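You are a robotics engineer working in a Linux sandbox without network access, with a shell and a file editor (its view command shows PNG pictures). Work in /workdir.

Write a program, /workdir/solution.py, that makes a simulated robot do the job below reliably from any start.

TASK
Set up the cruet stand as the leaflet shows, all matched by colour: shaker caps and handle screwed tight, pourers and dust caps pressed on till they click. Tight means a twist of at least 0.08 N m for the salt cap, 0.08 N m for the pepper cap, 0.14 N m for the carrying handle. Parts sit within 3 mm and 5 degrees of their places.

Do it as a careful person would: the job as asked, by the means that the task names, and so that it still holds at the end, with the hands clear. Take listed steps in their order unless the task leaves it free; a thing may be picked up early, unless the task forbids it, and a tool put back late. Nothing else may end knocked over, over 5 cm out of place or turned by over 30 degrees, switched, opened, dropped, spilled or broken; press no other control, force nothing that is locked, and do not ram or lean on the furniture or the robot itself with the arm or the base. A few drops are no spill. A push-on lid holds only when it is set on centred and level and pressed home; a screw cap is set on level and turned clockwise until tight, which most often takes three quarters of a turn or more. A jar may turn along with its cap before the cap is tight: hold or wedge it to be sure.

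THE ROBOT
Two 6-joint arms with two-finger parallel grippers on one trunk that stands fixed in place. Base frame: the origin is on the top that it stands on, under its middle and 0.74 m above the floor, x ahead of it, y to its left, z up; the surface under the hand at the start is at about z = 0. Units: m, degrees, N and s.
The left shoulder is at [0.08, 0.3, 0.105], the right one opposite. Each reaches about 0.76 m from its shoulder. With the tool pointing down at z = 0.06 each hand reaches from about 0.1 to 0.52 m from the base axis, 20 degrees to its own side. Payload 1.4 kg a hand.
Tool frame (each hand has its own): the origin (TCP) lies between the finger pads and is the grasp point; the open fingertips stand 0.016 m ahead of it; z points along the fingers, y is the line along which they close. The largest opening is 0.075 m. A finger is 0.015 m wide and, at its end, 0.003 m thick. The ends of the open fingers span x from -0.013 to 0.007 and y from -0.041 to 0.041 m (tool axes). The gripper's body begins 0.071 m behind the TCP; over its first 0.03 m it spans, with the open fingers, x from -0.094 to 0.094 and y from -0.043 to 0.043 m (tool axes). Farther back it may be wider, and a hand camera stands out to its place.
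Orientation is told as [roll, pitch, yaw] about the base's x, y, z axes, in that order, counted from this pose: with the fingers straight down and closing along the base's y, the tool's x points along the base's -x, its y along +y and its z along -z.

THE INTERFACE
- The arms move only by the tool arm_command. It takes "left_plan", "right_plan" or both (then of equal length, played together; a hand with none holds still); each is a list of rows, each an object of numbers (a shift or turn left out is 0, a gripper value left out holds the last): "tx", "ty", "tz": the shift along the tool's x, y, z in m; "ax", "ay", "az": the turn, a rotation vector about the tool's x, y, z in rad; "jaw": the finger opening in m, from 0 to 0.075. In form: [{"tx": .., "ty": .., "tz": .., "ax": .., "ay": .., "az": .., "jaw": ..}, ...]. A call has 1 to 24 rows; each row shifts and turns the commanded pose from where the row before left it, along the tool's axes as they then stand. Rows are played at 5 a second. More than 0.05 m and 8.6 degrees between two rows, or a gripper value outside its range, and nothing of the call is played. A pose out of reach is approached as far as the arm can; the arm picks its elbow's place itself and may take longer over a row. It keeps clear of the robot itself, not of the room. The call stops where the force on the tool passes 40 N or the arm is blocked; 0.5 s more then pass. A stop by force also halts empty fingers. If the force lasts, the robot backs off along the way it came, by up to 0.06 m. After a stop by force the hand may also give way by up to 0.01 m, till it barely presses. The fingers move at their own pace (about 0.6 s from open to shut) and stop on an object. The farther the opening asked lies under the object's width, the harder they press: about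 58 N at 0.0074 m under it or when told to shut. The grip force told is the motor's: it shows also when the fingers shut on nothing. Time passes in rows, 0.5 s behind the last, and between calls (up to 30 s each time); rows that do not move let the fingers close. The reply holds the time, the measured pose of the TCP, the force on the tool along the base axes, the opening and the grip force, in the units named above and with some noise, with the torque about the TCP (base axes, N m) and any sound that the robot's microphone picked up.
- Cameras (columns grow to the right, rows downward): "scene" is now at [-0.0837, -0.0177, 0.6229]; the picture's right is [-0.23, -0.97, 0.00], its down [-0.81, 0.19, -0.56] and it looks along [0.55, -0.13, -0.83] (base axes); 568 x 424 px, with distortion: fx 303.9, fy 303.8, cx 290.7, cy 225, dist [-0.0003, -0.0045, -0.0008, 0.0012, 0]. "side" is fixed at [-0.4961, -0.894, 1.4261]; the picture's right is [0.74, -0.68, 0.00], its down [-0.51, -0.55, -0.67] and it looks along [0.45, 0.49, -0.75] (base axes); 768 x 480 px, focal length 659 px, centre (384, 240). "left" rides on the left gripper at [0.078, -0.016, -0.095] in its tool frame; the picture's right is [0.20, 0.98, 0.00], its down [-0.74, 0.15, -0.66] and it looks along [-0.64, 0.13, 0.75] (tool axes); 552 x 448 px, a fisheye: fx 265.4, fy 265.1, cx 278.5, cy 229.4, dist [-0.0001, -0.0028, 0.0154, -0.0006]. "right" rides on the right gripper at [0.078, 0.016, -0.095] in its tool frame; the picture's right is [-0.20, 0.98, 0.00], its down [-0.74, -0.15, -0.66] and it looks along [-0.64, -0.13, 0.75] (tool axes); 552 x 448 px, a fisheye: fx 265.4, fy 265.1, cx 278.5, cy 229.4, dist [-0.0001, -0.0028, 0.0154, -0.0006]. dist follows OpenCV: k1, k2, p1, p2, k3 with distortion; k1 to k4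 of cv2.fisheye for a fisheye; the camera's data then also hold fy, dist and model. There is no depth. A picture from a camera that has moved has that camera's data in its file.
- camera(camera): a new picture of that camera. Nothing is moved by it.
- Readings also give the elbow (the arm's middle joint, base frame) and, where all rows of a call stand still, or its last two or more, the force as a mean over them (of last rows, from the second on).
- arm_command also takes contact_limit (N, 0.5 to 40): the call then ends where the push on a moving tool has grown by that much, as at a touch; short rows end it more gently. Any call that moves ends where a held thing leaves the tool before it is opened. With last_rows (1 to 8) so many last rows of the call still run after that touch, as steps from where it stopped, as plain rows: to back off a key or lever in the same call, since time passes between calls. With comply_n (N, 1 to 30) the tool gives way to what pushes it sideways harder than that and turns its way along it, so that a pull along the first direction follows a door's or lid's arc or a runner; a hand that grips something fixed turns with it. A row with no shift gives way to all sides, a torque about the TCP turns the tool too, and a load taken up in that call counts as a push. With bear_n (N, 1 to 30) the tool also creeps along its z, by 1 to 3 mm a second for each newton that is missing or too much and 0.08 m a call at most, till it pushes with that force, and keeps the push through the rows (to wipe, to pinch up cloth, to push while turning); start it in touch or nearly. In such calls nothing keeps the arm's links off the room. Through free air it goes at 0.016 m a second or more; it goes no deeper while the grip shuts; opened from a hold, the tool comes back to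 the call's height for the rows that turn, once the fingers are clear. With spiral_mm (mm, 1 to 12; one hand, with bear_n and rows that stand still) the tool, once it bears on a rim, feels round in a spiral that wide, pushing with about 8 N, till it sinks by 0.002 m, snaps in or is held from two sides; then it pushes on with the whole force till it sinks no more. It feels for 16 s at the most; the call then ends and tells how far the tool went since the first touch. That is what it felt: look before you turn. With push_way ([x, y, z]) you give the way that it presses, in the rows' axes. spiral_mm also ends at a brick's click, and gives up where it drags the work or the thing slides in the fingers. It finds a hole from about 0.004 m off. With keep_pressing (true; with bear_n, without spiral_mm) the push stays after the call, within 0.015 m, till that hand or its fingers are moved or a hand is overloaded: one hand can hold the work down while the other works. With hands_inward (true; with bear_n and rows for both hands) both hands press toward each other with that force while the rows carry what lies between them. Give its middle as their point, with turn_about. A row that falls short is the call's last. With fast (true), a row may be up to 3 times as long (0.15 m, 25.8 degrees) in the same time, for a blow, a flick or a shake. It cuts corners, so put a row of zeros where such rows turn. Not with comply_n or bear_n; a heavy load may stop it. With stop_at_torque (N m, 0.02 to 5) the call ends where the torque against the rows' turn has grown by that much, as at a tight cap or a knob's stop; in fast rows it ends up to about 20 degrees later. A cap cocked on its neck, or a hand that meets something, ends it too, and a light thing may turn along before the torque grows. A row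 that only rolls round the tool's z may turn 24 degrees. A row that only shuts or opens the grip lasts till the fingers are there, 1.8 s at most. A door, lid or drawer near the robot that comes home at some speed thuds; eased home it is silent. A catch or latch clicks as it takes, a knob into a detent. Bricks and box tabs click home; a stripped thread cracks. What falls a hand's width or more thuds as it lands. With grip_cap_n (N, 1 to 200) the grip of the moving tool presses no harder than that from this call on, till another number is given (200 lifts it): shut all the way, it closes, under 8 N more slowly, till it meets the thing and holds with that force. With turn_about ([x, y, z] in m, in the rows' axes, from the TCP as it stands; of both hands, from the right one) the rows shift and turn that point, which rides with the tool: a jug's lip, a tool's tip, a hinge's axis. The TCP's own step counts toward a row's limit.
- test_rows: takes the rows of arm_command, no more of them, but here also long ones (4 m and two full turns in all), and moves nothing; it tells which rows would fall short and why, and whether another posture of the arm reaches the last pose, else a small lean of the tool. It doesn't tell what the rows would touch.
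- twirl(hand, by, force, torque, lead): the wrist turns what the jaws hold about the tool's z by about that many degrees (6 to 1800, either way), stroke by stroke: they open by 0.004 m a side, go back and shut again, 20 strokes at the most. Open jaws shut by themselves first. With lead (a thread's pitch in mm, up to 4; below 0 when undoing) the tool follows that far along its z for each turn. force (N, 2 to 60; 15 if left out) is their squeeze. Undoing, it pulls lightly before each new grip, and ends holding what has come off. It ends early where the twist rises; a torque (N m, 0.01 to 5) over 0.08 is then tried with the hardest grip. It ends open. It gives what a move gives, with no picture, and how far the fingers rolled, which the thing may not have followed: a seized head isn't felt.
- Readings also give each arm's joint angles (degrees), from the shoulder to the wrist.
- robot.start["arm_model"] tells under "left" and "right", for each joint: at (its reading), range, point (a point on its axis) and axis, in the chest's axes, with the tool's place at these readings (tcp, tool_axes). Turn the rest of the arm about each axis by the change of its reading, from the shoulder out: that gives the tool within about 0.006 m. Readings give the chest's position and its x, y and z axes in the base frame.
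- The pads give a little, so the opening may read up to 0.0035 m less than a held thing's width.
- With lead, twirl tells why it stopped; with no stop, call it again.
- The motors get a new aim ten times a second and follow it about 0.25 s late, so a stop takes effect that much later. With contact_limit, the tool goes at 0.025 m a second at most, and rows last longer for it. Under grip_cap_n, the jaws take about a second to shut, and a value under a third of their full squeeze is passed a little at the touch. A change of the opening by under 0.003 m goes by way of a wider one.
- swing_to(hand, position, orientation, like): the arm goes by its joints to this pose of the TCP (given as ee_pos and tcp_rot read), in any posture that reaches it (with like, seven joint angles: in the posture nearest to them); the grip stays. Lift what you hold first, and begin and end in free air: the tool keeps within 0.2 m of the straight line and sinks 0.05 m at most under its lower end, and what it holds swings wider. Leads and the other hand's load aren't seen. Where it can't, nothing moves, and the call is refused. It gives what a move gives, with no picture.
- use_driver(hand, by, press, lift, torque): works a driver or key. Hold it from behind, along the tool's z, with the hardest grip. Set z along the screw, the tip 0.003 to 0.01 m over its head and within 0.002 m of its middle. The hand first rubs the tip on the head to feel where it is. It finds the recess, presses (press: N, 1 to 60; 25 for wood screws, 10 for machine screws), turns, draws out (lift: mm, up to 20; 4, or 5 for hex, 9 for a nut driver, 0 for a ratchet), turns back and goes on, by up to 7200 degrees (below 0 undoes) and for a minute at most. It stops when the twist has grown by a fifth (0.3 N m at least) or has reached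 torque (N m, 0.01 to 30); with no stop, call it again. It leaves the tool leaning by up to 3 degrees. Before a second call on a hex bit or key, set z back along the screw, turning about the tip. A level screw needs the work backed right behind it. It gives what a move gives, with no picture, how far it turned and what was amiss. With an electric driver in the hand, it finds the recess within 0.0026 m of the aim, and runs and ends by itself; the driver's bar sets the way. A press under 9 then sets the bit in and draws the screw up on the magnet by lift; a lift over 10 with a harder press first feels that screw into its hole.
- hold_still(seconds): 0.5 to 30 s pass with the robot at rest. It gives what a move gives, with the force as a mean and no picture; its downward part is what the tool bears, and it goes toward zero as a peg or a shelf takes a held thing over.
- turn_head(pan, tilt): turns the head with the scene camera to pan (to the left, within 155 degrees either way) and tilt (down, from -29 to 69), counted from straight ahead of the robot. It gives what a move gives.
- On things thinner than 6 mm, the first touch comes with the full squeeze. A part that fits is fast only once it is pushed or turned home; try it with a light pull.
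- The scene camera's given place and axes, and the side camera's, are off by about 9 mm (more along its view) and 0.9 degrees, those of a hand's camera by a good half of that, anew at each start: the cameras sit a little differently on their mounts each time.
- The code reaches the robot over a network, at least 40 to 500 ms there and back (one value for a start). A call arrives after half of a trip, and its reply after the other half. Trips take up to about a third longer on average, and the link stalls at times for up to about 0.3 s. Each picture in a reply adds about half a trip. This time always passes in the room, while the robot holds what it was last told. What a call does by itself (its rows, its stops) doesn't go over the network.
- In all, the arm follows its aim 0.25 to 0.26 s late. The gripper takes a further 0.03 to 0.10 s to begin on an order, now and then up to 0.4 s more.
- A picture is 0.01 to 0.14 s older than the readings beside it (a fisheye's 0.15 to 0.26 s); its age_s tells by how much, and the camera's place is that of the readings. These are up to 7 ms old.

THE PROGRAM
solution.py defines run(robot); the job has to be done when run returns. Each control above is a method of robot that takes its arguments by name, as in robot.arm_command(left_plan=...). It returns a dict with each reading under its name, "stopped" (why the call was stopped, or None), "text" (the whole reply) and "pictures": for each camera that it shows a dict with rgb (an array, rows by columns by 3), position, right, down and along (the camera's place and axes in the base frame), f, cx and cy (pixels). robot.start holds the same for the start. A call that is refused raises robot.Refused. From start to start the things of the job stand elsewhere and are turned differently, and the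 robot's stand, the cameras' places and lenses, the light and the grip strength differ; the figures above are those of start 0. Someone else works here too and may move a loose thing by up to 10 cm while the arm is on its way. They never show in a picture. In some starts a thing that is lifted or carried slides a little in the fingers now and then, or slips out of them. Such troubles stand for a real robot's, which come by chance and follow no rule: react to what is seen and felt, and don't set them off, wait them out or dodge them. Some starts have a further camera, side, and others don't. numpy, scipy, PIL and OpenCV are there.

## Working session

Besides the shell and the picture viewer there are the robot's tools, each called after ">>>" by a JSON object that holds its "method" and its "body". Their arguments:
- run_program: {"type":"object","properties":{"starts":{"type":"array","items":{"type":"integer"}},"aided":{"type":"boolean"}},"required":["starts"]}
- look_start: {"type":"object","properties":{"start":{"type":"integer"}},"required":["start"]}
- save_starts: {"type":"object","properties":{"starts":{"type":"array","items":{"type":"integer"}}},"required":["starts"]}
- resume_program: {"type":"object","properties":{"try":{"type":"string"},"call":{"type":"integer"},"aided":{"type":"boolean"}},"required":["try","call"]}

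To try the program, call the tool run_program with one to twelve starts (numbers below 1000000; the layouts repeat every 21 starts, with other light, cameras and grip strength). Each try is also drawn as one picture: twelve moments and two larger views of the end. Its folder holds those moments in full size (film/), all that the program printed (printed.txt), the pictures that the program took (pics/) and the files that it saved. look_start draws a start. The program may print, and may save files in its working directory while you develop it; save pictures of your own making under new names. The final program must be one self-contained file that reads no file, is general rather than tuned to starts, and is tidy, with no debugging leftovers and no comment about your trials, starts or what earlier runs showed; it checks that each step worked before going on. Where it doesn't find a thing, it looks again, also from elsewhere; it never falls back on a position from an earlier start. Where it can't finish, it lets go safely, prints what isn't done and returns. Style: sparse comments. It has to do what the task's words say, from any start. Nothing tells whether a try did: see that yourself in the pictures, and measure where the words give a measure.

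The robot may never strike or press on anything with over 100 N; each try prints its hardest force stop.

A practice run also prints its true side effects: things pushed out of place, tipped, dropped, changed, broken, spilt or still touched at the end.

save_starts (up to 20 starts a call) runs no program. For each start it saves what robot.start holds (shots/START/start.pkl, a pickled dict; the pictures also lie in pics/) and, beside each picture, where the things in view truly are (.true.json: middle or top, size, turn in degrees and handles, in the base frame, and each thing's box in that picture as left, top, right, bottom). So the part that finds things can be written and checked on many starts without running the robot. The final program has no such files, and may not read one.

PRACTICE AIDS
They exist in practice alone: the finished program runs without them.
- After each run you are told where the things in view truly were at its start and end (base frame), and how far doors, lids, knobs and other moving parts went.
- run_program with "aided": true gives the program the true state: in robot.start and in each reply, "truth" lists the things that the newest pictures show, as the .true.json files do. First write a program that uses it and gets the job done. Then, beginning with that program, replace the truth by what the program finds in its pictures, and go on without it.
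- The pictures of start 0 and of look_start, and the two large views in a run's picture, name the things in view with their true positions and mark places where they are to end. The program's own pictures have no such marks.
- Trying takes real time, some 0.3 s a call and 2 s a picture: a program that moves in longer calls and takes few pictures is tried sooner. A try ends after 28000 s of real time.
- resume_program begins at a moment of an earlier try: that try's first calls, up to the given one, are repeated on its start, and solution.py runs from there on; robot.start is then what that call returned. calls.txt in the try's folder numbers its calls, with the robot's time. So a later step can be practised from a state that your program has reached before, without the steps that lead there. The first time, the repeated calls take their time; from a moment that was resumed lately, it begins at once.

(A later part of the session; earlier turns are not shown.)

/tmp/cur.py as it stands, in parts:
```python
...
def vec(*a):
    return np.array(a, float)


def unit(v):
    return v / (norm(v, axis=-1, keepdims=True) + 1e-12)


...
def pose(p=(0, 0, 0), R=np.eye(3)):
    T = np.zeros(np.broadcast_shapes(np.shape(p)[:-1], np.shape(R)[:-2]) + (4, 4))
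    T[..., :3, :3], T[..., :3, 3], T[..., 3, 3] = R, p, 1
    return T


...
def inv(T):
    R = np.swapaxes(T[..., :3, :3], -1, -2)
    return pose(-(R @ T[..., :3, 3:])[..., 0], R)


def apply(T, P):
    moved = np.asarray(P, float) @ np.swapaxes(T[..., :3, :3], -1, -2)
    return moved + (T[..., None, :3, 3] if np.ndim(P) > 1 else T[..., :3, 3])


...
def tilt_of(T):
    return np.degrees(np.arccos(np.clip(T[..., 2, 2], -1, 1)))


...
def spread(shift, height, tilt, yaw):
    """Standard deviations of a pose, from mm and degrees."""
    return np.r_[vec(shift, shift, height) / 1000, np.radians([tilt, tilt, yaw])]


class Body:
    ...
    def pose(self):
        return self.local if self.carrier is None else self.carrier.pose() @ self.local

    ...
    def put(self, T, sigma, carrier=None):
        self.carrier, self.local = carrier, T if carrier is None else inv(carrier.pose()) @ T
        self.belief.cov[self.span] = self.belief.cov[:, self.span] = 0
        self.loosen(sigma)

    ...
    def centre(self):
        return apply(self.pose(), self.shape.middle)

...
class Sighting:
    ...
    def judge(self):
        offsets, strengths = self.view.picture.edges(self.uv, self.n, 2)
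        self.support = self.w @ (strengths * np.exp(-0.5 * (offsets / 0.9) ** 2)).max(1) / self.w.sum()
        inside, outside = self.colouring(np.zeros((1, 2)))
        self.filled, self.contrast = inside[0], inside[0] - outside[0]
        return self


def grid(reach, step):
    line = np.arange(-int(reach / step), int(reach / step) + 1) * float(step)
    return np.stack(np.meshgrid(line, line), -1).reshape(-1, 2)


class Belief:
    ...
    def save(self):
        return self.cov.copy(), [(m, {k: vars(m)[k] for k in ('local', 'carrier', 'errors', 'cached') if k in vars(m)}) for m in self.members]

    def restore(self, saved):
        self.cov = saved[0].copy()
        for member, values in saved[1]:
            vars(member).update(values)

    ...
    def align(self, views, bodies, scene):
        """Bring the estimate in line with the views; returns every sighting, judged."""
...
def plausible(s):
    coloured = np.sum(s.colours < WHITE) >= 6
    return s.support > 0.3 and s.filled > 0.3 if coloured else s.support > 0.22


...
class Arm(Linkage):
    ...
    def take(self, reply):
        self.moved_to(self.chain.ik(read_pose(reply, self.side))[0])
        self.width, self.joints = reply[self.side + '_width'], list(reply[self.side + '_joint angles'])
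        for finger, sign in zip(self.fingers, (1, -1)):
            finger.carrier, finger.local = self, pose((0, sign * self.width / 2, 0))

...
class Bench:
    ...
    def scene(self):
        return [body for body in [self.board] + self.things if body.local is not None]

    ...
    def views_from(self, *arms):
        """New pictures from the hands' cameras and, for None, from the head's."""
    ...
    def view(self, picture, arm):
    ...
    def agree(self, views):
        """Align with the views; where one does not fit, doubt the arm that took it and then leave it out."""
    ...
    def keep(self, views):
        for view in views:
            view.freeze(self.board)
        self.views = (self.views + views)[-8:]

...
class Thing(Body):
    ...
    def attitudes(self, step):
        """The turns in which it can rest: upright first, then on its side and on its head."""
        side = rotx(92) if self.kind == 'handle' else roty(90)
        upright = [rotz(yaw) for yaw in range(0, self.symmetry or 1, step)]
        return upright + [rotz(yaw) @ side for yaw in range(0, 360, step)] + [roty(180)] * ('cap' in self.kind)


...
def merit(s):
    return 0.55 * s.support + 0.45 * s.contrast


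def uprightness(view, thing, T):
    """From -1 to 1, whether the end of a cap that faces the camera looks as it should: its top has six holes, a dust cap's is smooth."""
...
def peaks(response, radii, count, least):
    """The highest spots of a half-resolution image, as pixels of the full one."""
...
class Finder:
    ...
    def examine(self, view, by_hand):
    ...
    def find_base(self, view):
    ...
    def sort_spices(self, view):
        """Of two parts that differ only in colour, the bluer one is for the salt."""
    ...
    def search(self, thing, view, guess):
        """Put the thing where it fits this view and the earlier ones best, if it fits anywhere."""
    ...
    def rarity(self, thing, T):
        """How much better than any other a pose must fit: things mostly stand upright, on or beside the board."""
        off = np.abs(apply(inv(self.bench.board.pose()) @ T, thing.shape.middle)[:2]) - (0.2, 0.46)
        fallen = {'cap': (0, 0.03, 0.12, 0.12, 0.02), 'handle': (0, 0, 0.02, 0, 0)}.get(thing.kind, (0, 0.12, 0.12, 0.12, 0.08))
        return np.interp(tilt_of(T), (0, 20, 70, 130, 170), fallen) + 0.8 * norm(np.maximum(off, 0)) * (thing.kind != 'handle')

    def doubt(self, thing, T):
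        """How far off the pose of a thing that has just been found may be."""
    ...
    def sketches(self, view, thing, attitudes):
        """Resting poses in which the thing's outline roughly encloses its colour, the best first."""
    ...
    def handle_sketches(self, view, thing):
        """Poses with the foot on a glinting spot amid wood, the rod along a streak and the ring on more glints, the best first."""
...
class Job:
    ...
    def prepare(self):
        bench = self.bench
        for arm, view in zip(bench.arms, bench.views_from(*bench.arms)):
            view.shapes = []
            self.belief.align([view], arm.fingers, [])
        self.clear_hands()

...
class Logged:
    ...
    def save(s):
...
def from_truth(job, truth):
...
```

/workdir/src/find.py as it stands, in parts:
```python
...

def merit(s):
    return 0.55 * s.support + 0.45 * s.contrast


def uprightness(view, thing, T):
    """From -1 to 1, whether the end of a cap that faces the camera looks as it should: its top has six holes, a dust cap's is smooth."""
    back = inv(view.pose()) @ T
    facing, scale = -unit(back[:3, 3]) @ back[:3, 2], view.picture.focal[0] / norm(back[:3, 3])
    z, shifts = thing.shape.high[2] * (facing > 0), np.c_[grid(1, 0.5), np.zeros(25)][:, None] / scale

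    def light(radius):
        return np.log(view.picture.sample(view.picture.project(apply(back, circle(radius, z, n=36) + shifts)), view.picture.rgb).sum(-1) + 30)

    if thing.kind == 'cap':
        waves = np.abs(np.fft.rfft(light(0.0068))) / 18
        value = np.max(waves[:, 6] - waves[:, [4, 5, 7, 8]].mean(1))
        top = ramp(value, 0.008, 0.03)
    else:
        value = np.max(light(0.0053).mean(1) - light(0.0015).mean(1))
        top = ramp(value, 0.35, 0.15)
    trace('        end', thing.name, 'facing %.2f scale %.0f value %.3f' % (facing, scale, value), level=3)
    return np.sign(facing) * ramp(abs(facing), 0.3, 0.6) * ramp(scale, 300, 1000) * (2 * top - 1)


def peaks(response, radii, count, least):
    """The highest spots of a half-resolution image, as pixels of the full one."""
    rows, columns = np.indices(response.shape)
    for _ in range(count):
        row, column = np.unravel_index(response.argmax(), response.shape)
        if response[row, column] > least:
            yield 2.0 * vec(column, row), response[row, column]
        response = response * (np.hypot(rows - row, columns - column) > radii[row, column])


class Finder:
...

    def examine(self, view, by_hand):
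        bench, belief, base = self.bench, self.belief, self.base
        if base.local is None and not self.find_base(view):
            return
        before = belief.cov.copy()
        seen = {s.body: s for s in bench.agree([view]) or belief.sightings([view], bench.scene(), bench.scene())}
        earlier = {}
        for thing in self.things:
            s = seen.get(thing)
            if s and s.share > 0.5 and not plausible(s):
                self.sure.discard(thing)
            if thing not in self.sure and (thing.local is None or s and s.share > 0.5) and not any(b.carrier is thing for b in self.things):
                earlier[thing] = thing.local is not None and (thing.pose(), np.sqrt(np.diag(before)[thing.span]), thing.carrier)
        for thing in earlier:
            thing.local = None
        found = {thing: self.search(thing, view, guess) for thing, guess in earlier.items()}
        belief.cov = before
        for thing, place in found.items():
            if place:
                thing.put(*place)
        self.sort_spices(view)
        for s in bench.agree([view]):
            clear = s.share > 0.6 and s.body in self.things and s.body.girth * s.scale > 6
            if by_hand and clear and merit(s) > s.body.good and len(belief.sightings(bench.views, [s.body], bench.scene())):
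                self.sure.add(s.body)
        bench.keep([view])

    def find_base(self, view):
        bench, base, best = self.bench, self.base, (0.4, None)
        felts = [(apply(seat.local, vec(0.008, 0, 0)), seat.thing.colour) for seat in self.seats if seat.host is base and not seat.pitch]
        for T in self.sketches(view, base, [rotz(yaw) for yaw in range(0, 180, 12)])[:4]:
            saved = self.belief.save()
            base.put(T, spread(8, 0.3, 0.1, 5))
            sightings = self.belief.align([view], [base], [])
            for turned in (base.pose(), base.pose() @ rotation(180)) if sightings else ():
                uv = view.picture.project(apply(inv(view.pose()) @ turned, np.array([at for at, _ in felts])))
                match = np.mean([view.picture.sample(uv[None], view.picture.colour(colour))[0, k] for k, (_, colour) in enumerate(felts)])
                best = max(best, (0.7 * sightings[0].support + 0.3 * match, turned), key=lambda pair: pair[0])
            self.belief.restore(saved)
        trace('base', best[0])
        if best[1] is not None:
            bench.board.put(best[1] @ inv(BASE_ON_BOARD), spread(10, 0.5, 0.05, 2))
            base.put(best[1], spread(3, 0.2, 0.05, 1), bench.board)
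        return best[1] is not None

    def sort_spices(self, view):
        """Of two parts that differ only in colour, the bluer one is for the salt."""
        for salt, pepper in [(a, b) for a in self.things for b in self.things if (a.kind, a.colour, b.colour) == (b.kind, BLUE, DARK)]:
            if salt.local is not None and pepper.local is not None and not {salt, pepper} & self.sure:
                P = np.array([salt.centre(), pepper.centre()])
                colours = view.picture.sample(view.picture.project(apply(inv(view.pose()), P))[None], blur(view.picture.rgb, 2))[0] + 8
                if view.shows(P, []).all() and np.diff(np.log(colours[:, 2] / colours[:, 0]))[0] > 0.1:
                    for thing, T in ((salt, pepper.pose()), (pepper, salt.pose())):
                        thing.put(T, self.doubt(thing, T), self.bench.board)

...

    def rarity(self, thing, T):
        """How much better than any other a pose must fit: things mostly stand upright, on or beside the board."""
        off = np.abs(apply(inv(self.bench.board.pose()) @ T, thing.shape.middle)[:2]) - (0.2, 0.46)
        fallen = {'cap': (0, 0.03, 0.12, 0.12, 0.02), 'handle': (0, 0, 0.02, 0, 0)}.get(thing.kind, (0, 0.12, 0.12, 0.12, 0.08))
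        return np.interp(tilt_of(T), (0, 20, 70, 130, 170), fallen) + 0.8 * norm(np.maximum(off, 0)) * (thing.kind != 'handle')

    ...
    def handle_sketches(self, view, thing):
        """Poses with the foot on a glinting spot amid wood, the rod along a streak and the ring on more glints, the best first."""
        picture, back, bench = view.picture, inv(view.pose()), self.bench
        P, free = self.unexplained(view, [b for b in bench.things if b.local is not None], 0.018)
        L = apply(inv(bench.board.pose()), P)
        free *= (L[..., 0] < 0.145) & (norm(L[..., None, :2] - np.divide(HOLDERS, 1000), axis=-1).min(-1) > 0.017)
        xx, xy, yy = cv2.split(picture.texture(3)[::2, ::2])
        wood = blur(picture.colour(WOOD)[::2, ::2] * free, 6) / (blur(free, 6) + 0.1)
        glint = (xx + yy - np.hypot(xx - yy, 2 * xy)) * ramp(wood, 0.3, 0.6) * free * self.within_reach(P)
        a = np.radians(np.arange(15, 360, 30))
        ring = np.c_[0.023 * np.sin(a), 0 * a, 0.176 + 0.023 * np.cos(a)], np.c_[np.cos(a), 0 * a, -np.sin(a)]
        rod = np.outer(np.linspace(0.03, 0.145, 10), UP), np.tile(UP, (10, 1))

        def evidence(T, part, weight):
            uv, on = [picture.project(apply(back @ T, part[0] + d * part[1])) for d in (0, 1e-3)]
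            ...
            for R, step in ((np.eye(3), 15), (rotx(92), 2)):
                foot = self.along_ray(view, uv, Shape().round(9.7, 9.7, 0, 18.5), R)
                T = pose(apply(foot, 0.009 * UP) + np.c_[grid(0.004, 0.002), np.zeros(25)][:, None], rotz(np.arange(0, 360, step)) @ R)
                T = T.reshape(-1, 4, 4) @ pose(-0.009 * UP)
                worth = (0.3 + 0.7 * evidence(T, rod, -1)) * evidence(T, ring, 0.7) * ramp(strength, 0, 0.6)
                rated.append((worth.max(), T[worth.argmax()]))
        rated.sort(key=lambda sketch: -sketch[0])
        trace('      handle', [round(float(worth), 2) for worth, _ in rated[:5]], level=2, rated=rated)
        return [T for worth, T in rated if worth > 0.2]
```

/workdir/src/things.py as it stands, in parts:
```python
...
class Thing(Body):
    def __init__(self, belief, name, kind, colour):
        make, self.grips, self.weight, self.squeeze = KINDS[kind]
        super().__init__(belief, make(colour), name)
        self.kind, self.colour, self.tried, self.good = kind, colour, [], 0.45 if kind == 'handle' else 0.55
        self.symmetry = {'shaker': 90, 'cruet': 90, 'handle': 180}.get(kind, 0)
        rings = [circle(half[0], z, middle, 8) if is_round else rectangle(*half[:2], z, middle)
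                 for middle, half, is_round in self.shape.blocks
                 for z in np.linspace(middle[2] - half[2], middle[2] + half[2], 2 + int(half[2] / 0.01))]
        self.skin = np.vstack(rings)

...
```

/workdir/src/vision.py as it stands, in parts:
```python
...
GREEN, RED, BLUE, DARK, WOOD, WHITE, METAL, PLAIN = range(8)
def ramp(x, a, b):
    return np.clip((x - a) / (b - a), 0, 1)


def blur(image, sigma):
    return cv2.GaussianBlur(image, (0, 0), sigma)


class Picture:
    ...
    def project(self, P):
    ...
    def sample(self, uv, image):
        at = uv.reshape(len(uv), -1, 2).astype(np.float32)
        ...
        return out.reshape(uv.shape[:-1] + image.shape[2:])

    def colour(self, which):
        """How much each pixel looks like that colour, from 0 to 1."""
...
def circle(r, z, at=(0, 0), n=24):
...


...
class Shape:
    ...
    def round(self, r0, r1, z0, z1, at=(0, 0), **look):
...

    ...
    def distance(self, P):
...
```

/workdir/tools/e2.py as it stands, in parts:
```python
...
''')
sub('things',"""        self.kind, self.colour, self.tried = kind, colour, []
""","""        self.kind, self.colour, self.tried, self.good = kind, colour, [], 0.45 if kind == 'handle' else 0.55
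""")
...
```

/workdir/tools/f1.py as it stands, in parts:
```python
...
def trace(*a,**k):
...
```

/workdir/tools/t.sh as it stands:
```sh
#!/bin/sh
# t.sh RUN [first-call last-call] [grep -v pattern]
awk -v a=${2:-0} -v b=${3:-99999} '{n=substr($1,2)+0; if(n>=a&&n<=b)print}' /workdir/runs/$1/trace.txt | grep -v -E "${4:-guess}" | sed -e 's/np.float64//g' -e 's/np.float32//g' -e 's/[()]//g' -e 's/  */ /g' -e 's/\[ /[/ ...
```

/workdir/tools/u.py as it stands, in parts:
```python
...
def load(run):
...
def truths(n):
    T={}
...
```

```bash
cd /workdir/tools; (python3 f1.py 017_start{23,25,26,28,31} > /tmp/a.txt &  python3 f1.py 017_start{34,37,38} 014_start{3,4,6} > /tmp/b.txt; wait); cat /tmp/a.txt /tmp/b.txt | awk '/==/{if(l)print l; print; l=""; next} {if($1==11)print; l=$0; printf "%s ", $NF} END{print l}' | cut -c1-220
```

```text
== 017_start23
11 scene 4s oct:1 vct:2 ssr:1 psr:2 opr:0 vpr:1 scp:1 pcp:1 odcp:1 vdcp:2 che:13
che:13 che:17 che:17 che:17 che:18 che:21 che*5 che*5 28 scene 14s oct*2 vct*1 ssr*1 psr*1 opr*2 vpr*1 scp*2 pcp*2 odcp*2 vdcp:2 che*5
== 017_start25
11 scene 5s oct:2 vct:2 ssr:1 psr:2 opr:1 vpr:2 scp:1 pcp:6/t-37 odcp:1 vdcp:2 che:716/t96
che:716/t96 che:716/t96 che:714/t96 che:714/t96 che:714/t96 che:714/t96 che:714/t96 che:714/t96 28 scene 14s oct*1 vct*2 ssr*1 psr*2 opr*1 vpr*2 scp*1 pcp*2/t-35 odcp:2 vdcp*2 che:714/t96
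== 017_start26
11 scene 4s oct:2 vct:1 ssr:2 psr:1 opr:3 vpr:1 scp:346 pcp:-- odcp:2 vdcp:1 che:1015/t89
che:1015/t89 che:1015/t89 che:1030/t92 che:1029/t92 che:1029/t92 che:1029/t92 che:1029/t92 che:1029/t92 28 scene 14s oct*1 vct*2 ssr*1 psr*1 opr*2 vpr*2 scp*346 pcp:-- odcp:3 vdcp*2 che:1029/t92
== 017_start28
11 scene 4s oct:1 vct:1 ssr:1 psr:2 opr:6 vpr:1 scp:1/t180 pcp:1 odcp:2 vdcp:1 che:3
che:3 che*3 che*3 che*3 che*4 che*3 che*3 che*3 28 scene 12s oct*2 vct*1 ssr*315 psr*1 opr*2 vpr*2 scp*2/t180 pcp*1 odcp:2 vdcp*2 che*3
== 017_start31
11 scene 4s oct:2 vct:2 ssr:1 psr:3 opr:0 vpr:2 scp:1 pcp:1 odcp:2 vdcp:3 che:4
che:4 che:4 che:4 che*3 che*3 che*3 che*3 che*3 28 scene 12s oct*1 vct*2 ssr*408 psr*1 opr*2 vpr*2 scp*2 pcp:1 odcp*2 vdcp*2 che*3
== 017_start34
11 scene 5s oct:1 vct:2 ssr:0 psr:2 opr:1 vpr:2 scp:2 pcp:6/t155 odcp:2 vdcp:3 che:4
che:4 che:4 che:3 che:3 che*6 che*5 che*6 che*6 28 scene 13s oct*2 vct*1 ssr*1 psr*1 opr*1 vpr*2 scp:2/t-180 pcp*4 odcp*2 vdcp*3 che*6
== 017_start37
11 scene 5s oct:1 vct:1 ssr:1 psr:1 opr:1 vpr:1 scp:1 pcp:1 odcp:2 vdcp:1 che:1
che:1 che:1 che:1 che*2 che*2 che*2 che*2 che*2 28 scene 13s oct*1 vct*1 ssr*1 psr*1 opr*2 vpr*2 scp*2 pcp*1 odcp:3 vdcp*2 che*2
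== 017_start38
11 scene 5s oct:1 vct:3 ssr:1 psr:2 opr:1 vpr:4 scp:420 pcp:1 odcp:1 vdcp:2 che:3
che:3 che:3 che:3 che:3 che:4 che:4 che:4 che:2 28 scene 13s oct*1 vct*2 ssr*2 psr*1 opr*2 vpr*3 scp:419 pcp:1 odcp*2 vdcp*2 che:2
== 014_start3
11 scene 4s oct:1 vct:1 ssr:2 psr:1 opr:1 vpr:3 scp:1 pcp:1 odcp:2 vdcp:2 che:158/t100
che:158/t100 che:162/t105 che:160/t104 che:160/t104 che:160/t104 21 right 11s oct*2 vct*0 ssr*412 psr*1 opr*3 vpr*3 scp*1 pcp*1 odcp:2 vdcp*2 che:160/t104
== 014_start4
11 scene 5s oct:2 vct:2 ssr:2 psr:1 opr:1 vpr:1 scp:1/t180 pcp:5/t-37 odcp:2 vdcp:2 che:1060/t90
che:1060/t90 che:1059/t90 che:1241/t95 che:1240/t95 che:1239/t95 che:1239/t95 che:1239/t95 che:1239/t95 30 scene 15s oct*2 vct*2 ssr*2 psr*2 opr*2 vpr*2 scp:3 pcp:2/t-7 odcp:3 vdcp:3 che:1239/t95
== 014_start6
11 scene 4s oct:2 vct:1 ssr:2 psr:1 opr:2 vpr:5 scp:3 pcp:2 odcp:2 vdcp:2 che:998
che:998 che:1000 che:1002 che:1001 che:1001 che:1001 che:1001 che:1001 30 scene 11s oct*2 vct*1 ssr*1 psr*1 opr*2 vpr*1 scp:3 pcp*1 odcp*2 vdcp*2 che:1001
```

```bash
cd /workdir/tools; python3 f1.py "-vsalt shaker" 017_start28 | cut -c1-100 | head -30; python3 f1.py "-vsalt cap" -s11 017_start26 017_start38 | grep -v end | awk '/==/{p=1} p{print} /^11 /{p=0}' | cut -c1-100
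```

```text
== 017_start28
      try salt shaker [356. 144.  47.] t0 0.74 [0.76]
      try salt shaker [373. 151.  31.] t91 0.55 [0.69]
      try salt shaker [ 57. 223.  35.] t0 0.28 [0.38]
      try salt shaker [ 239. -123.   47.] t0 0.33 [0.34]
      try salt shaker [  54. -239.   35.] t0 0.34 [0.46]
11 scene 4s oct:1 vct:1 ssr:1 psr:2 opr:6 vpr:1 scp:1/t180 pcp:1 odcp:2 vdcp:1 che:3
      try salt shaker [353. 151.  47.] t0 0.60 [0.74 0.5 ]
      try salt shaker [353. 151.  47.] t0 0.60 [0.73 0.49]
      try salt shaker [ 376. -165.   47.] t0 0.61 [0.6  0.64]
      try salt shaker [251. -68.  47.] t0 0.15 [0.05 0.25]
13 left 9s oct*3 vct*2 ssr*316 psr*2 opr*4 vpr*2 scp:1/t180 pcp*2 odcp:4 vdcp:2 che*3
15 left 10s oct*3 vct*2 ssr*316 psr*2 opr*2 vpr*1 scp*2/t180 pcp*2 odcp:3 vdcp:2 che*3
18 right 11s oct*2 vct*1 ssr*315 psr*2 opr*2 vpr*2 scp*2/t180 pcp*1 odcp:3 vdcp*2 che*3
20 right 11s oct*2 vct*1 ssr*315 psr*2 opr*2 vpr*2 scp*2/t180 pcp*1 odcp:3 vdcp*2 che*4
22 right 11s oct*2 vct*1 ssr*315 psr*1 opr*2 vpr*2 scp*2/t180 pcp*1 odcp:2 vdcp*2 che*3
25 right 11s oct*2 vct*1 ssr*315 psr*1 opr*2 vpr*2 scp*2/t180 pcp*1 odcp:3 vdcp*2 che*3
28 scene 12s oct*2 vct*1 ssr*315 psr*1 opr*2 vpr*2 scp*2/t180 pcp*1 odcp:2 vdcp*2 che*3
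== 017_start26
      try salt cap [184.  94.  20.] t0 0.64 [0.66]
      try salt cap [183.  94.  19.] t180 0.72 [0.77]
      try salt cap [184.  94.  16.] t27 0.71 [0.78]
      try salt cap [ 262. -243.   20.] t0 0.78 [0.81]
      try salt cap [ 262. -243.   20.] t180 0.72 [0.77]
11 scene 4s oct:2 vct:1 ssr:2 psr:1 opr:3 vpr:1 scp:346 pcp:-- odcp:2 vdcp:1 che:1015/t89
== 017_start38
      try salt cap [258. 306.  20.] t0 0.75 [0.78]
      try salt cap [258. 306.  20.] t180 0.76 [0.81]
      try salt cap [ 156. -101.    8.] t0 0.82 [0.86]
      try salt cap [ 156. -101.    8.] t180 0.73 [0.78]
11 scene 4s oct:1 vct:3 ssr:1 psr:2 opr:1 vpr:4 scp:420 pcp:1 odcp:1 vdcp:2 che:3
```

View /workdir/out/m.png

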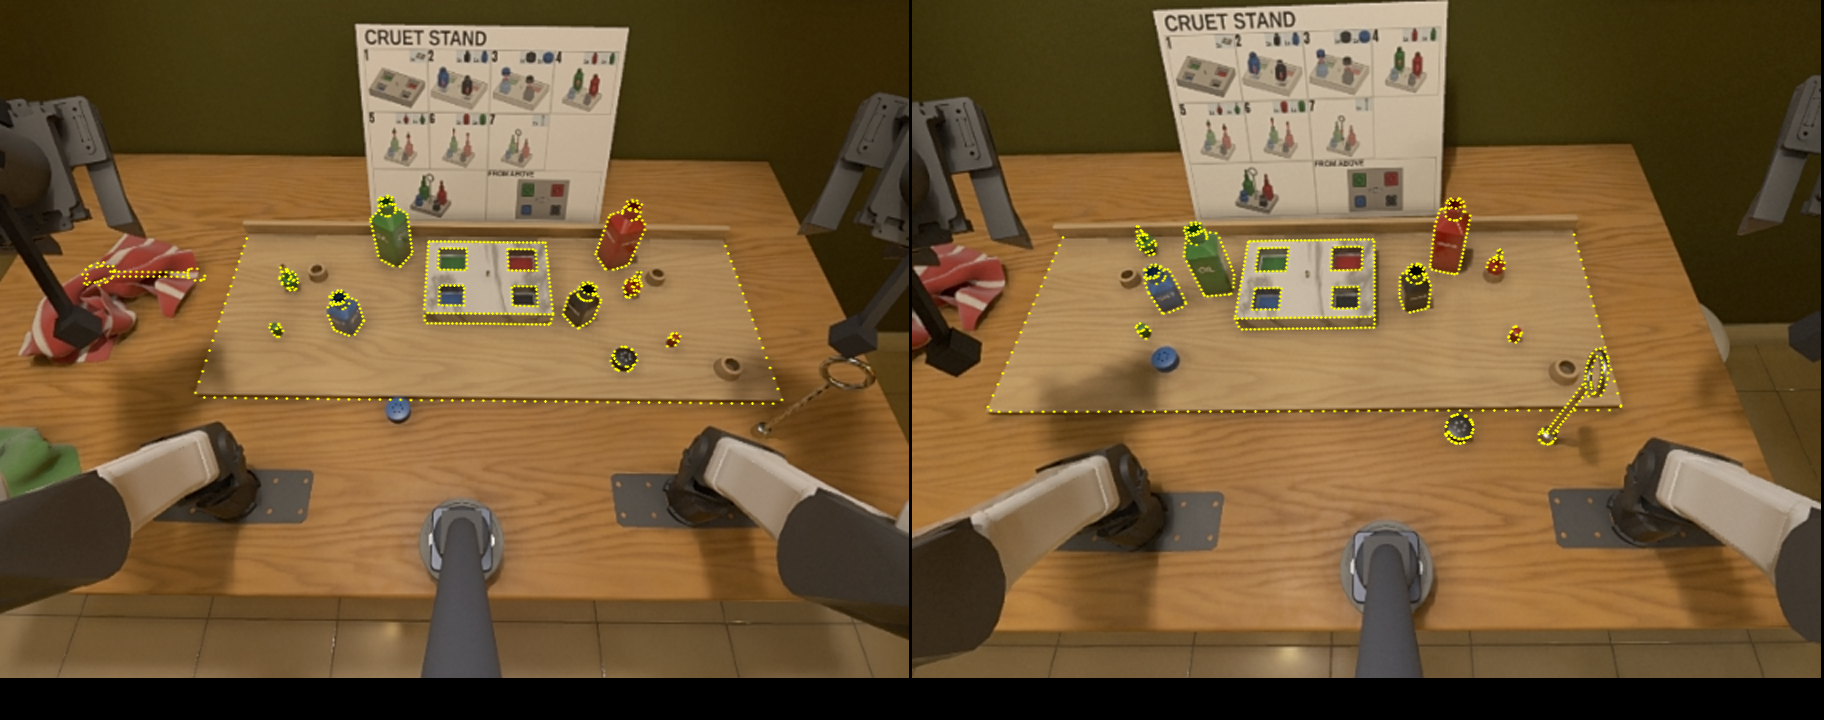

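```bash
cd /workdir/tools; cat > f6.py <<'E'
"""blueness and cap-end statistics"""
import f1
from f1 import *
G={}
def tr(*a,**k):
    if 'end' in a[0]: G['e']=a[2]
f1.trace=tr; R=[]
for run in sys.argv[1:]:
    L=load(run); truth={}
    end=([i for i,x in enumerate(L) if x[0]=='turn_head']+[22,22])[2]
    for n,k,r in L[:end]:
        for t in r.get('truth',[]): truth[t['name']]=t
    class Rp:
        start=L[0][2]; i=0
        def camera(s,camera): return L[s.i][2] if s.i else L[1+(camera=='right')][2]
    r=Rp(); job=Job(r); b=job.bench; job.clear_hands=lambda:None; job.prepare()
    for s in job.seats: truth.setdefault(s.thing.name,truths(int(run.split('start')[1])%21)[s.thing.name])
    from_truth(job,truth)
    for r.i in range(3,end):
        n,k,rep=L[r.i]
        if n=='turn_head': b.head.local=None
        if 'left_ee_pos' in rep: [a.take(rep) for a in b.arms]
        if n=='camera' and (L[r.i+1][0]!='camera' or k['camera']!='scene'):
            arm={'left':b.arms[0],'right':b.arms[1]}.get(k['camera']); view=b.views_from(arm)[0]
            for s in b.agree([view]):
                t=s.body
                if s.share>.6 and t in job.finder.things:
                    c=np.log(view.picture.rgb+8); cold=c[...,2]-c[...,0]; i=s.colours!=PLAIN; d=max(2,t.girth*s.scale/4)
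                    inner=view.picture.sample((s.uv[i]-d*s.n[i])[None],cold)[0]; outer=view.picture.sample((s.uv[i]+d*s.n[i])[None],cold)[0]
                    G['e']=''
                    if 'cap' in t.kind: uprightness(view,t,t.pose())
                    if i.any(): R.append((run[-2:],r.i,t.name,round(tilt_of(t.pose())),s.scale,np.percentile(inner,50),np.percentile(inner,80),np.median(outer),s.support,s.contrast,G['e']))
pickle.dump(R,open('/tmp/R.pkl','wb'))
E
python3 f6.py 017_start{23,25,26,28,31,34,37,38} 014_start{3,4,6}; python3 - <<'E'
from u import *
R=pickle.load(open('/tmp/R.pkl','rb')); q=lambda x:np.percentile(x,[0,5,25,50,75,95,100])
for n in ('salt shaker','pepper shaker','salt cap','pepper cap'):
    A=np.array([r[4:10] for r in R if r[2]==n],float); print(n,len(A),'med',q(A[:,1]),'p80',q(A[:,2]),'p80-out',q(A[:,2]-A[:,3]))
for n in sorted({r[2] for r in R}):
    A=np.array([r[4:10] for r in R if r[2]==n],float); print(n,'merit',q(.55*A[:,4]+.45*A[:,5]))
for kind in ('salt cap','pepper cap','dust cap'):
  for inv_ in (0,1):
    E=np.array([[float(x) for x in r[10].split()[1::2]] for r in R if kind in r[2] and (r[3]>90)==inv_]).reshape(-1,3)
    for lo,hi in ((0,400),(400,600),(600,900),(900,3000)):
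        m=(E[:,1]>lo)&(E[:,1]<=hi)&(np.abs(E[:,0])>.5)
        if m.any(): print(kind,inv_,lo,m.sum(),(1000*q(E[m,2])).round())
E
```

```text
salt shaker 50 med [-0.38 -0.27 -0.16 -0.02  0.08  0.27  0.32] p80 [0.12 0.3  0.45 0.56 0.71 0.79 0.85] p80-out [0.81 0.97 1.14 1.22 1.41 1.51 1.59]
pepper shaker 63 med [-0.91 -0.88 -0.81 -0.78 -0.71 -0.62 -0.35] p80 [-0.82 -0.75 -0.68 -0.55 -0.43 -0.27 -0.14] p80-out [-0.08 -0.01  0.04  0.13  0.31  0.38  0.46]
salt cap 31 med [0.17 0.2  0.39 0.46 0.54 0.61 0.63] p80 [0.24 0.36 0.56 0.61 0.68 0.71 0.78] p80-out [1.05 1.14 1.22 1.28 1.34 1.49 1.53]
pepper cap 41 med [-1.12 -0.83 -0.61 -0.51 -0.4  -0.27 -0.11] p80 [-0.7  -0.63 -0.54 -0.45 -0.31 -0.2  -0.07] p80-out [0.17 0.19 0.26 0.4  0.46 0.64 0.66]
carrying handle merit [0.26 0.33 0.49 0.54 0.6  0.65 0.66]
oil cruet merit [0.64 0.68 0.71 0.76 0.82 0.87 0.87]
oil dust cap merit [0.81 0.86 0.88 0.91 0.93 0.94 0.94]
oil pourer merit [0.59 0.64 0.7  0.73 0.76 0.8  0.83]
pepper cap merit [0.62 0.73 0.86 0.9  0.93 0.94 0.95]
pepper shaker merit [0.42 0.46 0.58 0.66 0.72 0.76 0.8 ]
salt cap merit [0.45 0.5  0.66 0.84 0.86 0.9  0.91]
salt shaker merit [0.42 0.5  0.65 0.7  0.73 0.77 0.78]
vinegar cruet merit [0.6  0.66 0.73 0.76 0.81 0.88 0.9 ]
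vinegar dust cap merit [0.81 0.84 0.88 0.9  0.92 0.94 0.94]
vinegar pourer merit [0.52 0.58 0.66 0.7  0.73 0.83 0.89]
salt cap 0 0 4 [ 2.  3.  6. 16. 31. 45. 48.]
salt cap 0 400 13 [ 2.  5. 12. 15. 24. 53. 63.]
salt cap 0 600 12 [ 39.  48.  94. 115. 169. 179. 180.]
salt cap 1 0 2 [1. 1. 1. 1. 1. 1. 1.]
pepper cap 0 0 12 [13. 14. 17. 41. 48. 49. 49.]
pepper cap 0 400 20 [ 20.  22.  40.  62.  74.  92. 129.]
pepper cap 0 600 8 [ 81.  82. 135. 184. 252. 301. 324.]
dust cap 0 0 30 [109. 125. 147. 168. 191. 226. 248.]
dust cap 0 400 15 [111. 137. 171. 193. 204. 215. 215.]
dust cap 0 600 45 [-102.   43.  132.  198.  238.  280.  361.]
```

```bash
cd /workdir/tools; ./e <<'E'
cut('find','def merit(','def peaks(','''def merit(s):
    return 0.55 * s.support + 0.45 * s.contrast


def blueness(s):
    """From -1 to 1, whether what the outline encloses is blue rather than black."""
    picture, rim, depth = s.view.picture, s.colours != PLAIN, max(2, s.body.girth * s.scale / 4)
    inner, outer = [np.log(picture.sample((s.uv + d * s.n)[None, rim], picture.rgb)[0] + 8) @ vec(-1, 0, 1) for d in (-depth, depth)]
    return 2 * ramp(np.percentile(inner, 80) - 0.5 * np.median(outer), 0.25, 0.5) - 1


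def uprightness(s):
    """From -1 to 1, whether a shaker cap shows its six holes if its top is turned to the camera, and none if it is not."""
    picture, T = s.view.picture, inv(s.view.pose()) @ s.body.pose()
    facing = -unit(T[:3, 3]) @ T[:3, 2]
    rings = circle(0.0068, 0.016 * (facing > 0), n=36) + np.c_[grid(1, 0.5), np.zeros(25)][:, None] / s.scale
    waves = np.abs(np.fft.rfft(np.log(picture.sample(picture.project(apply(T, rings)), picture.rgb).sum(-1) + 30))) / 18
    holes = ramp(np.max(waves[:, 6] - waves[:, [4, 5, 7, 8]].mean(1)), 0.01, 0.04)
    return np.sign(facing) * ramp(abs(facing), 0.3, 0.6) * ramp(s.scale, 350, 800) * (2 * holes - 1)


def likeness(s):
    thing, value = s.body, merit(s)
    if thing.colour in (BLUE, DARK) and np.any(s.colours != PLAIN):
        value += 0.3 * min(blueness(s) * (1 if thing.colour == BLUE else -1), 0)
    return value + (0.15 * uprightness(s) if thing.kind == 'cap' else 0)


''')
cut('find','    def examine(','    def find_base(','''    def examine(self, view, by_hand):
        bench, belief, base = self.bench, self.belief, self.base
        if base.local is None and not self.find_base(view):
            return
        seen = bench.agree([view]) or [s.judge() for s in belief.sightings([view], bench.scene(), bench.scene())]
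        seen = {s.body: s for s in seen if s.share > 0.5}
        self.sure -= {body for body, s in seen.items() if not plausible(s)}
        guesses = {}
        for thing in self.things:
            settled = thing in self.sure or thing not in seen and thing.fit > thing.good + 0.1
            if thing.local is None or not settled and not any(b.carrier is thing for b in self.things):
                guesses[thing] = [(thing.pose(), thing.carrier)] if thing.local is not None else []
                thing.local = None
        for thing, guess in guesses.items():
            self.search(thing, view, guess)
        for s in bench.agree([view]):
            if by_hand and s.body in self.things and s.share > 0.6 and s.body.girth * s.scale > (10 if s.body.kind == 'cap' else 6):
                if min(likeness(s), s.body.fit) > s.body.good and belief.sightings(bench.views, [s.body], bench.scene()):
                    self.sure.add(s.body)
        bench.keep([view])

''')
cut('find','    def sort_spices(','    def rarity(','''    def search(self, thing, view, guesses):
        """Put the thing where it fits this view and the earlier ones best, if it fits anywhere."""
        bench, belief, others = self.bench, self.belief, [b for b in self.things if b.local is not None]
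        poses = self.handle_sketches(view, thing) if thing.kind == 'handle' else self.sketches(view, thing, thing.attitudes(15))
        thing.fit, best = thing.good - 0.1, None
        for T, carrier in guesses + [(T, bench.board) for T in poses[:6]]:
            if 1.05 - self.rarity(thing, T) < thing.fit + 0.1:
                continue
            saved, sigma = belief.save(), self.doubt(thing, T) if carrier is bench.board else spread(1, 2, 1, 3)
            thing.put(T, sigma, carrier)
            sightings = belief.align(bench.views[-4:] + [view], [thing], bench.scene())
            weights = [np.sqrt(min(s.w.sum(), 60)) * s.share for s in sightings]
            score = np.dot(weights, [likeness(s) for s in sightings]) / (sum(weights) + 0.3) - self.rarity(thing, thing.pose())
            trace('      try', thing.name, thing.centre() * 1000, 't%.0f' % tilt_of(thing.pose()), '%.2f' % score, np.round([likeness(s) for s in sightings], 2), level=2)
            room = min([b.shape.distance(apply(inv(b.pose()), thing.centre()[None]))[0] for b in others if b is not carrier], default=1)
            if score > thing.fit + 0.01 and room > 0:
                thing.fit, best = score, (thing.pose(), sigma, carrier)
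            belief.restore(saved)
        if best:
            thing.put(*best)

''')
sub('find',"""        xx, xy, yy = cv2.split""","""        free *= blur(picture.colour(RED)[::2, ::2] + picture.colour(GREEN)[::2, ::2], 2) < 0.3
        xx, xy, yy = cv2.split""")
sub('find',"if worth > 0.2]","if worth > 0.27]")
sub('things',"self.kind, self.colour, self.tried, self.good = kind, colour, [], 0.45 if kind == 'handle' else 0.55","self.kind, self.colour, self.tried = kind, colour, []\n        self.fit, self.good = 0.0, 0.42 if kind == 'handle' else 0.52")
E
cat > f1.sh <<'E'
(python3 f1.py 017_start{23,25,26,28,31} > /tmp/a.txt &  python3 f1.py 017_start{34,37,38} 014_start{3,4,6} > /tmp/b.txt; wait); cat /tmp/a.txt /tmp/b.txt | awk '/==/{if(l)print l; printf "%s ",$2; l=""; next} {l=$0; printf "%s ", $NF} END{print l}' | cut -c1-220
E
bash f1.sh
```

```text
017_start23 che:12 che:-- che:-- che:-- che:-- che:-- che*5 che*5 28 scene 17s oct*2 vct*1 ssr*1 psr*1 opr*2 vpr*1 scp*1 pcp:1 odcp*2 vdcp:2 che*5
017_start25 che:715/t95 che:-- che:-- che*4 che*4 che*4 che*4 che*3 28 scene 17s oct*1 vct*2 ssr*1 psr*2 opr*1 vpr*2 scp:1 pcp:2 odcp:2 vdcp*2 che*3
017_start26 che:137/t88 che*4 che*4 che*4 che*4 che*3 che*3 che*3 28 scene 14s oct*1 vct*2 ssr*1 psr*1 opr*2 vpr*1 scp:1 pcp*1 odcp:3 vdcp*2 che*3
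017_start28 che:2 che*4 che*4 che*4 che*3 che*3 che*3 che*3 28 scene 13s oct*2 vct*1 ssr*1 psr*1 opr*1 vpr*2 scp*2 pcp*1 odcp:3 vdcp*2 che*3
017_start31 che:4 che:3 che:3 che*2 che*3 che*3 che*3 che*3 28 scene 14s oct*1 vct*2 ssr*1 psr*1 opr*2 vpr*2 scp*2 pcp:1 odcp*2 vdcp*2 che*3
017_start34 che:5 che:5 che:5 che:4 che*4 che*4 che*4 che*4 28 scene 17s oct*2 vct*1 ssr*1 psr*1 opr*1 vpr*2 scp:2/t-180 pcp:6 odcp*2 vdcp*2 che*4
017_start37 che:1 che:2 che:1 che*2 che*2 che*2 che*2 che*2 28 scene 14s oct*1 vct*1 ssr*1 psr*1 opr*2 vpr*1 scp*2 pcp*1 odcp:2 vdcp*1 che*2
017_start38 che:3 che:3 che:3 che:3 che:3 che:3 che:3 che:3 28 scene 13s oct*1 vct*2 ssr*2 psr*1 opr*1 vpr*4 scp*2 pcp:2 odcp*2 vdcp*2 che:3
014_start3 che:158/t100 che:279/t93 che:275/t92 che:279/t93 che:275/t92 21 right 15s oct*2 vct*0 ssr*1 psr*1 opr*2 vpr*3 scp*1 pcp:2 odcp:2 vdcp*2 che:275/t92
014_start4 che:-- che:-- che:-- che*4 che*4 che*4 che*4 che*4 30 scene 18s oct*2 vct*2 ssr*1 psr*2 opr*1 vpr*2 scp*2 pcp:2 odcp:3 vdcp:2 che*4
014_start6 che:-- che:189 che:190 che:189 che:20/t9 che:32/t13 che:32/t14 che:28/t12 30 scene 17s oct*3 vct*2 ssr*1 psr*2 opr*2 vpr*1 scp:2 pcp*1 odcp*2 vdcp*2 che:28/t12
```

```bash
cd /workdir/tools; for s in 25 26 28 31 38; do echo == $s; ./t.sh 017_start$s | grep -v -E "sees|reach miss|guess" | tail -22 | grep -A30 -B2 -E "stroke (left|right) (20|30|40|50|60) 176" | cut -c1-135 | sed 's/| est.*y\(.*\) true/ y\1 true/' | head -16; done
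```

```text
== 25
[1059 2256s] turn 90.0 lag 0.3 M 0.0 w 7.2  y-95.8 true [0 0 0] t0 y-10
[1064 2262s] stroke done False by 90.2 followed 1.8  y-97.3 true [0 0 0] t0 y-10
[1064 2262s] stroke right 40 176.0 40 
[1076 2299s] width 7.6 6.0 
[1077 2301s] turn 5.0 lag 1.0 M 0.3 w 7.6  y-97.2 true [0 0 0] t0 y-11
[1078 2302s] turn 10.0 lag 1.4 M 0.3 w 7.6  y-97.2 true [0 0 0] t0 y-15
[1079 2304s] turn 15.0 lag 1.6 M 0.4 w 7.6  y-97.2 true [0 0 0] t0 y-19
[1080 2306s] turn 20.0 lag 1.5 M 0.4 w 7.6  y-97.2 true [0 0 0] t0 y-24
[1081 2308s] turn 25.0 lag 5.2 M 1.5 w 8.0  y-97.2 true [0 0 0] t0 y-24
[1082 2310s] turn 30.0 lag 3.2 M 0.8 w 12.2  y-97.2 true [0 0 0] t0 y-24
[1088 2320s] stroke done True by 29.9 followed 32.2  y-129.5 true [0 0 0] t0 y-24
[1088 2320s] DONE  y-129.5 true [0 0 0] t0 y-24
== 26
[1064 2040s] turn 90.0 lag 0.4 M 0.2 w 7.2  y-47.3 true [0 0 0] t0 y35
[1070 2046s] stroke done False by 90.0 followed 2.2  y-49.4 true [0 0 0] t0 y35
[1070 2046s] stroke left 50 176.0 40 
[1077 2071s] width 7.7 6.0 
[1078 2072s] turn 5.0 lag 1.5 M 0.3 w 7.8  y-50.2 true [0 0 0] t0 y39
[1079 2074s] turn 10.0 lag 1.7 M 0.3 w 7.8  y-50.2 true [0 0 0] t0 y34
[1080 2076s] turn 15.0 lag 1.8 M 0.3 w 7.8  y-50.2 true [0 0 0] t0 y30
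[1088 2087s] stroke done True by 15.8 followed 11.5  y-60.9 true [0 0 0] t0 y30
[1088 2087s] DONE  y-60.9 true [0 0 0] t0 y30
== 28
[1031 1968s] turn 90.0 lag 0.4 M 0.2 w 7.3  y64.7 true [0 0 0] t0 y149
[1036 1973s] stroke done False by 90.1 followed 1.3  y63.5 true [0 0 0] t0 y149
[1036 1973s] stroke right 40 176.0 40 
[1046 2006s] width 8.0 6.0 
[1047 2008s] turn 5.0 lag 0.8 M 0.2 w 7.8  y63.4 true [0 0 0] t0 y150
[1048 2010s] turn 10.0 lag 1.7 M 0.3 w 7.9  y63.4 true [0 0 0] t0 y147
[1049 2011s] turn 15.0 lag 1.5 M 0.4 w 7.9  y63.4 true [0 0 0] t0 y142
[1050 2013s] turn 20.0 lag 2.2 M 0.5 w 8.1  y63.4 true [0 0 0] t0 y138
[1051 2015s] turn 25.0 lag 4.2 M 1.0 w 9.3  y63.4 true [0 0 0] t0 y138
[1059 2026s] stroke done True by 25.1 followed 26.6  y36.9 true [0 0 0] t0 y138
[1059 2026s] DONE  y36.9 true [0 0 0] t0 y138
== 31
[1018 1977s] turn 90.0 lag 0.3 M 0.2 w 7.3  y90.6 true [0 0 0] t0 y-179
[1023 1982s] stroke done False by 89.9 followed -2.4  y92.8 true [0 0 0] t0 y-179
[1023 1982s] stroke right 50 176.0 40 
[1031 2014s] width 7.3 6.0 
[1032 2016s] turn 5.0 lag 1.4 M 0.2 w 7.3  y93.3 true [0 0 0] t0 y-180
[1033 2018s] turn 10.0 lag 1.4 M 0.3 w 7.3  y93.3 true [0 0 0] t0 y176
[1034 2019s] turn 15.0 lag 1.9 M 0.3 w 7.3  y93.3 true [0 0 0] t0 y171
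[1035 2021s] turn 20.0 lag 2.0 M 0.4 w 7.3  y93.3 true [0 0 0] t0 y167
[1042 2031s] stroke done True by 19.5 followed 20.1  y72.7 true [0 0 0] t0 y167
[1042 2031s] DONE  y72.7 true [0 0 0] t0 y167
== 38
[1023 2398s] POOR VIEW 1 0.00 
[1023 2398s] stroke done False by 99.8 followed 2.1  y-116.2 true [0 0 0] t0 y-31
[1023 2398s] stroke right 50 176.0 40 
[1033 2437s] width 7.6 6.0 
[1034 2439s] turn 5.0 lag 1.1 M 0.3 w 7.6  y-117.7 true [0 0 0] t0 y-30
[1035 2441s] turn 10.0 lag 1.3 M 0.4 w 7.6  y-117.7 true [0 0 0] t0 y-33
[1036 2443s] turn 15.0 lag 1.3 M 0.4 w 7.6  y-117.7 true [0 0 0] t0 y-38
[1037 2445s] turn 20.0 lag 2.2 M 0.6 w 7.6  y-117.7 true [0 0 0] t0 y-42
[1038 2447s] turn 25.0 lag 5.5 M 1.6 w 8.0  y-117.7 true [0 0 0] t0 y-42
[1046 2460s] stroke done True by 26.5 followed 27.4  y-143.7 true [0 0 0] t0 y-42
[1046 2460s] DONE  y-143.7 true [0 0 0] t0 y-42
```

```bash
cd /workdir/tools; grep -c pop ../runs/017*/trace.txt | grep -v ':0'; for f in $(grep -l pop ../runs/017*/trace.txt); do r=$(basename $(dirname $f)); echo == $r; ./t.sh $r | grep -v -E "sees|guess|reach miss|hold changed" | grep -B6 -A22 -m1 pop | cut -c1-125; done
```

```text
../runs/017_start23/trace.txt:1
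../runs/017_start28/trace.txt:1
== 017_start23
[516 947s] entry miss [1.4 -0.6] tilt 0.6 yaw -0.2 h 14.5 | est [-2.1 -0.2 28.5] t1.5 y97.3 true [-3 0 28] t1 y99
[526 967s] entry miss [-0.1 -0.9] tilt 0.0 yaw -0.6 h 8.3 | est [-1.8 0.9 22.4] t1.2 y96.9 true [-2 1 21] t0 y99
[527 972s] in 8 | est [-0.8 -0 9.3] t0.5 y96.9 true [-1 0 9] t1 y99
[530 976s] down | est [-0.1 -0.4 0.3] t0.3 y98.1 true [0 0 1] t1 y99
[531 980s] TEXT snap 
[531 980s] push 5 [5 -5.2 12.2] | est [-0.8 -0.3 -1.3] t0.4 y98.0 true [0 0 1] t0 y99
[532 981s] TEXT pop 
[536 984s] released | est [0.2 -0.4 0.1] t0.3 y100.1 true [0 0 0] t0 y99
[536 984s] DONE | est [0.2 -0.4 0.1] t0.3 y100.1 true [0 0 0] t0 y99
[536 984s] == vinegar pourer 
[536 984s] pick right 20 19.0 
[547 1010s] width 25.0 26.0 
[569 1052s] entry miss [1.6 0.4] tilt 1.4 yaw 0.3 h 13.3 | est [-2.9 -1.6 27.3] t1.0 y-179.7 true [-3 -1 26] t0 y-175
[574 1061s] entry miss [-0.9 -0] tilt 0.5 yaw 0.1 h 8.9 | est [-0.1 -0.7 22.9] t0.9 y-179.9 true [-1 -1 22] t1 y-176
[575 1066s] in 8 | est [1.4 0.3 9.1] t1.3 y-180.0 true [1 1 9] t1 y-176
[578 1070s] down | est [0.5 0.1 1.7] t1.4 y-179.6 true [1 0 1] t0 y-176
[579 1074s] TEXT snap 
[579 1074s] push 5 [4.8 1.8 10.2] | est [-0.2 -0.5 0] t1.2 y-179.7 true [0 0 0] t0 y-176
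[585 1080s] released | est [0.2 -0.1 0.1] t0.4 y179.4 true [0 0 0] t0 y-176
[585 1080s] DONE | est [0.2 -0.1 0.1] t0.4 y179.4 true [0 0 0] t0 y-176
[585 1080s] == oil dust cap 
[585 1080s] pick left 30 11.0 
[597 1109s] width 14.4 15.0 
[613 1136s] entry miss [-1.7 -1.3] tilt 6.6 yaw -0.1 h 13.6 | est [-2.7 -0.7 26.6] t4.7 y37.4 true [-5 0 27] t3 y45
[616 1141s] entry miss [-0.5 -2.1] tilt 4.6 yaw -0.8 h 12.6 | est [-2.6 0.1 25.5] t6.3 y36.7 true [-4 0 25] t9 y45
[619 1146s] entry miss [-0.7 -0.3] tilt 5.0 yaw -0.1 h 9.5 | est [-1.4 0.1 22.5] t3.7 y37.4 true [-4 1 23] t4 y46
[620 1152s] in 8 | est [0.3 -1.9 7.6] t5.6 y37.4 true [-1 -1 8] t2 y46
[621 1158s] TEXT snap 
[623 1158s] down | est [-1.5 1.2 0.5] t3.4 y37.2 true [-2 2 -1] t6 y46
== 017_start28
[627 1068s] entry miss [0.2 0.2] tilt 0.2 yaw -0.1 h 9.7 | est [-1.2 -0.6 23.7] t1.1 y82.4 true [-2 -1 23] t0 y82
[628 1073s] in 8 | est [-0.1 0.8 8] t0.9 y82.5 true [0 0 8] t2 y82
[631 1076s] down | est [-1 -0.9 1.5] t5.2 y81.7 true [0 0 1] t1 y81
[632 1080s] push 5 [0.9 0.7 5.9] | est [-1.4 -1.7 0.1] t5.1 y81.7 true [0 0 1] t1 y81
[633 1081s] TEXT snap 
[633 1081s] push 9 [4.2 2.1 14.2] | est [-2.6 -1.2 -1.5] t5.1 y81.8 true [0 0 1] t0 y82
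[634 1082s] TEXT pop 
[639 1086s] released | est [0.2 -0.3 -0.4] t0.2 y82.7 true [0 0 0] t0 y82
[639 1086s] DONE | est [0.2 -0.3 -0.4] t0.2 y82.7 true [0 0 0] t0 y82
[639 1086s] == oil dust cap 
[639 1086s] pick left 30 11.0 
[646 1100s] TROUBLE the oil dust cap is not seen where it should be 
[652 1110s] == oil dust cap 
[652 1110s] pick left 30 8.0 
[667 1134s] width 14.4 15.0 
[683 1193s] entry miss [1.8 1.8] tilt 0.2 yaw -0.4 h 12.8 | est [-2.3 -1.1 25.8] t1.8 y-82.9 true [-7 1 28] t5 y-92
[687 1200s] entry miss [0.2 -2.8] tilt 1.5 yaw -0.2 h 11.1 | est [-4.4 3.3 24.1] t2.9 y-82.7 true [-6 3 24] t5 y-92
[691 1206s] entry miss [0.8 -1.1] tilt 0.5 yaw 0.1 h 9.5 | est [-3 1.1 22.5] t1.0 y-82.4 true [-4 1 22] t3 y-92
[697 1216s] entry miss [0.4 0.3] tilt 0.2 yaw 0.0 h 9.7 | est [-1.9 0.6 22.7] t1.4 y-82.5 true [-3 0 23] t3 y-92
[698 1222s] in 8 | est [-0 -0.8 9.1] t0.4 y-82.5 true [0 0 10] t2 y-92
[699 1225s] TEXT snap 
[701 1225s] down | est [0.1 0.2 -0] t0.8 y-83.3 true [0 0 -0] t1 y-92
[706 1232s] released | est [0.2 0.2 -0.4] t0.1 y-83.5 true [0 0 -0] t0 y-92
[706 1232s] DONE | est [0.2 0.2 -0.4] t0.1 y-83.5 true [0 0 -0] t0 y-92
[706 1232s] == vinegar dust cap 
[706 1232s] pick right 30 11.0 
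[716 1255s] width 14.5 15.0 
[732 1282s] entry miss [0.1 -0.1] tilt 1.1 yaw -0.1 h 11.8 | est [-2.2 -1.4 24.8] t2.6 y-97.6 true [-3 -2 25] t3 y-99
[734 1288s] in 8 | est [-0.3 -0.2 8.8] t1.0 y-97.5 true [0 0 10] t1 y-99
```

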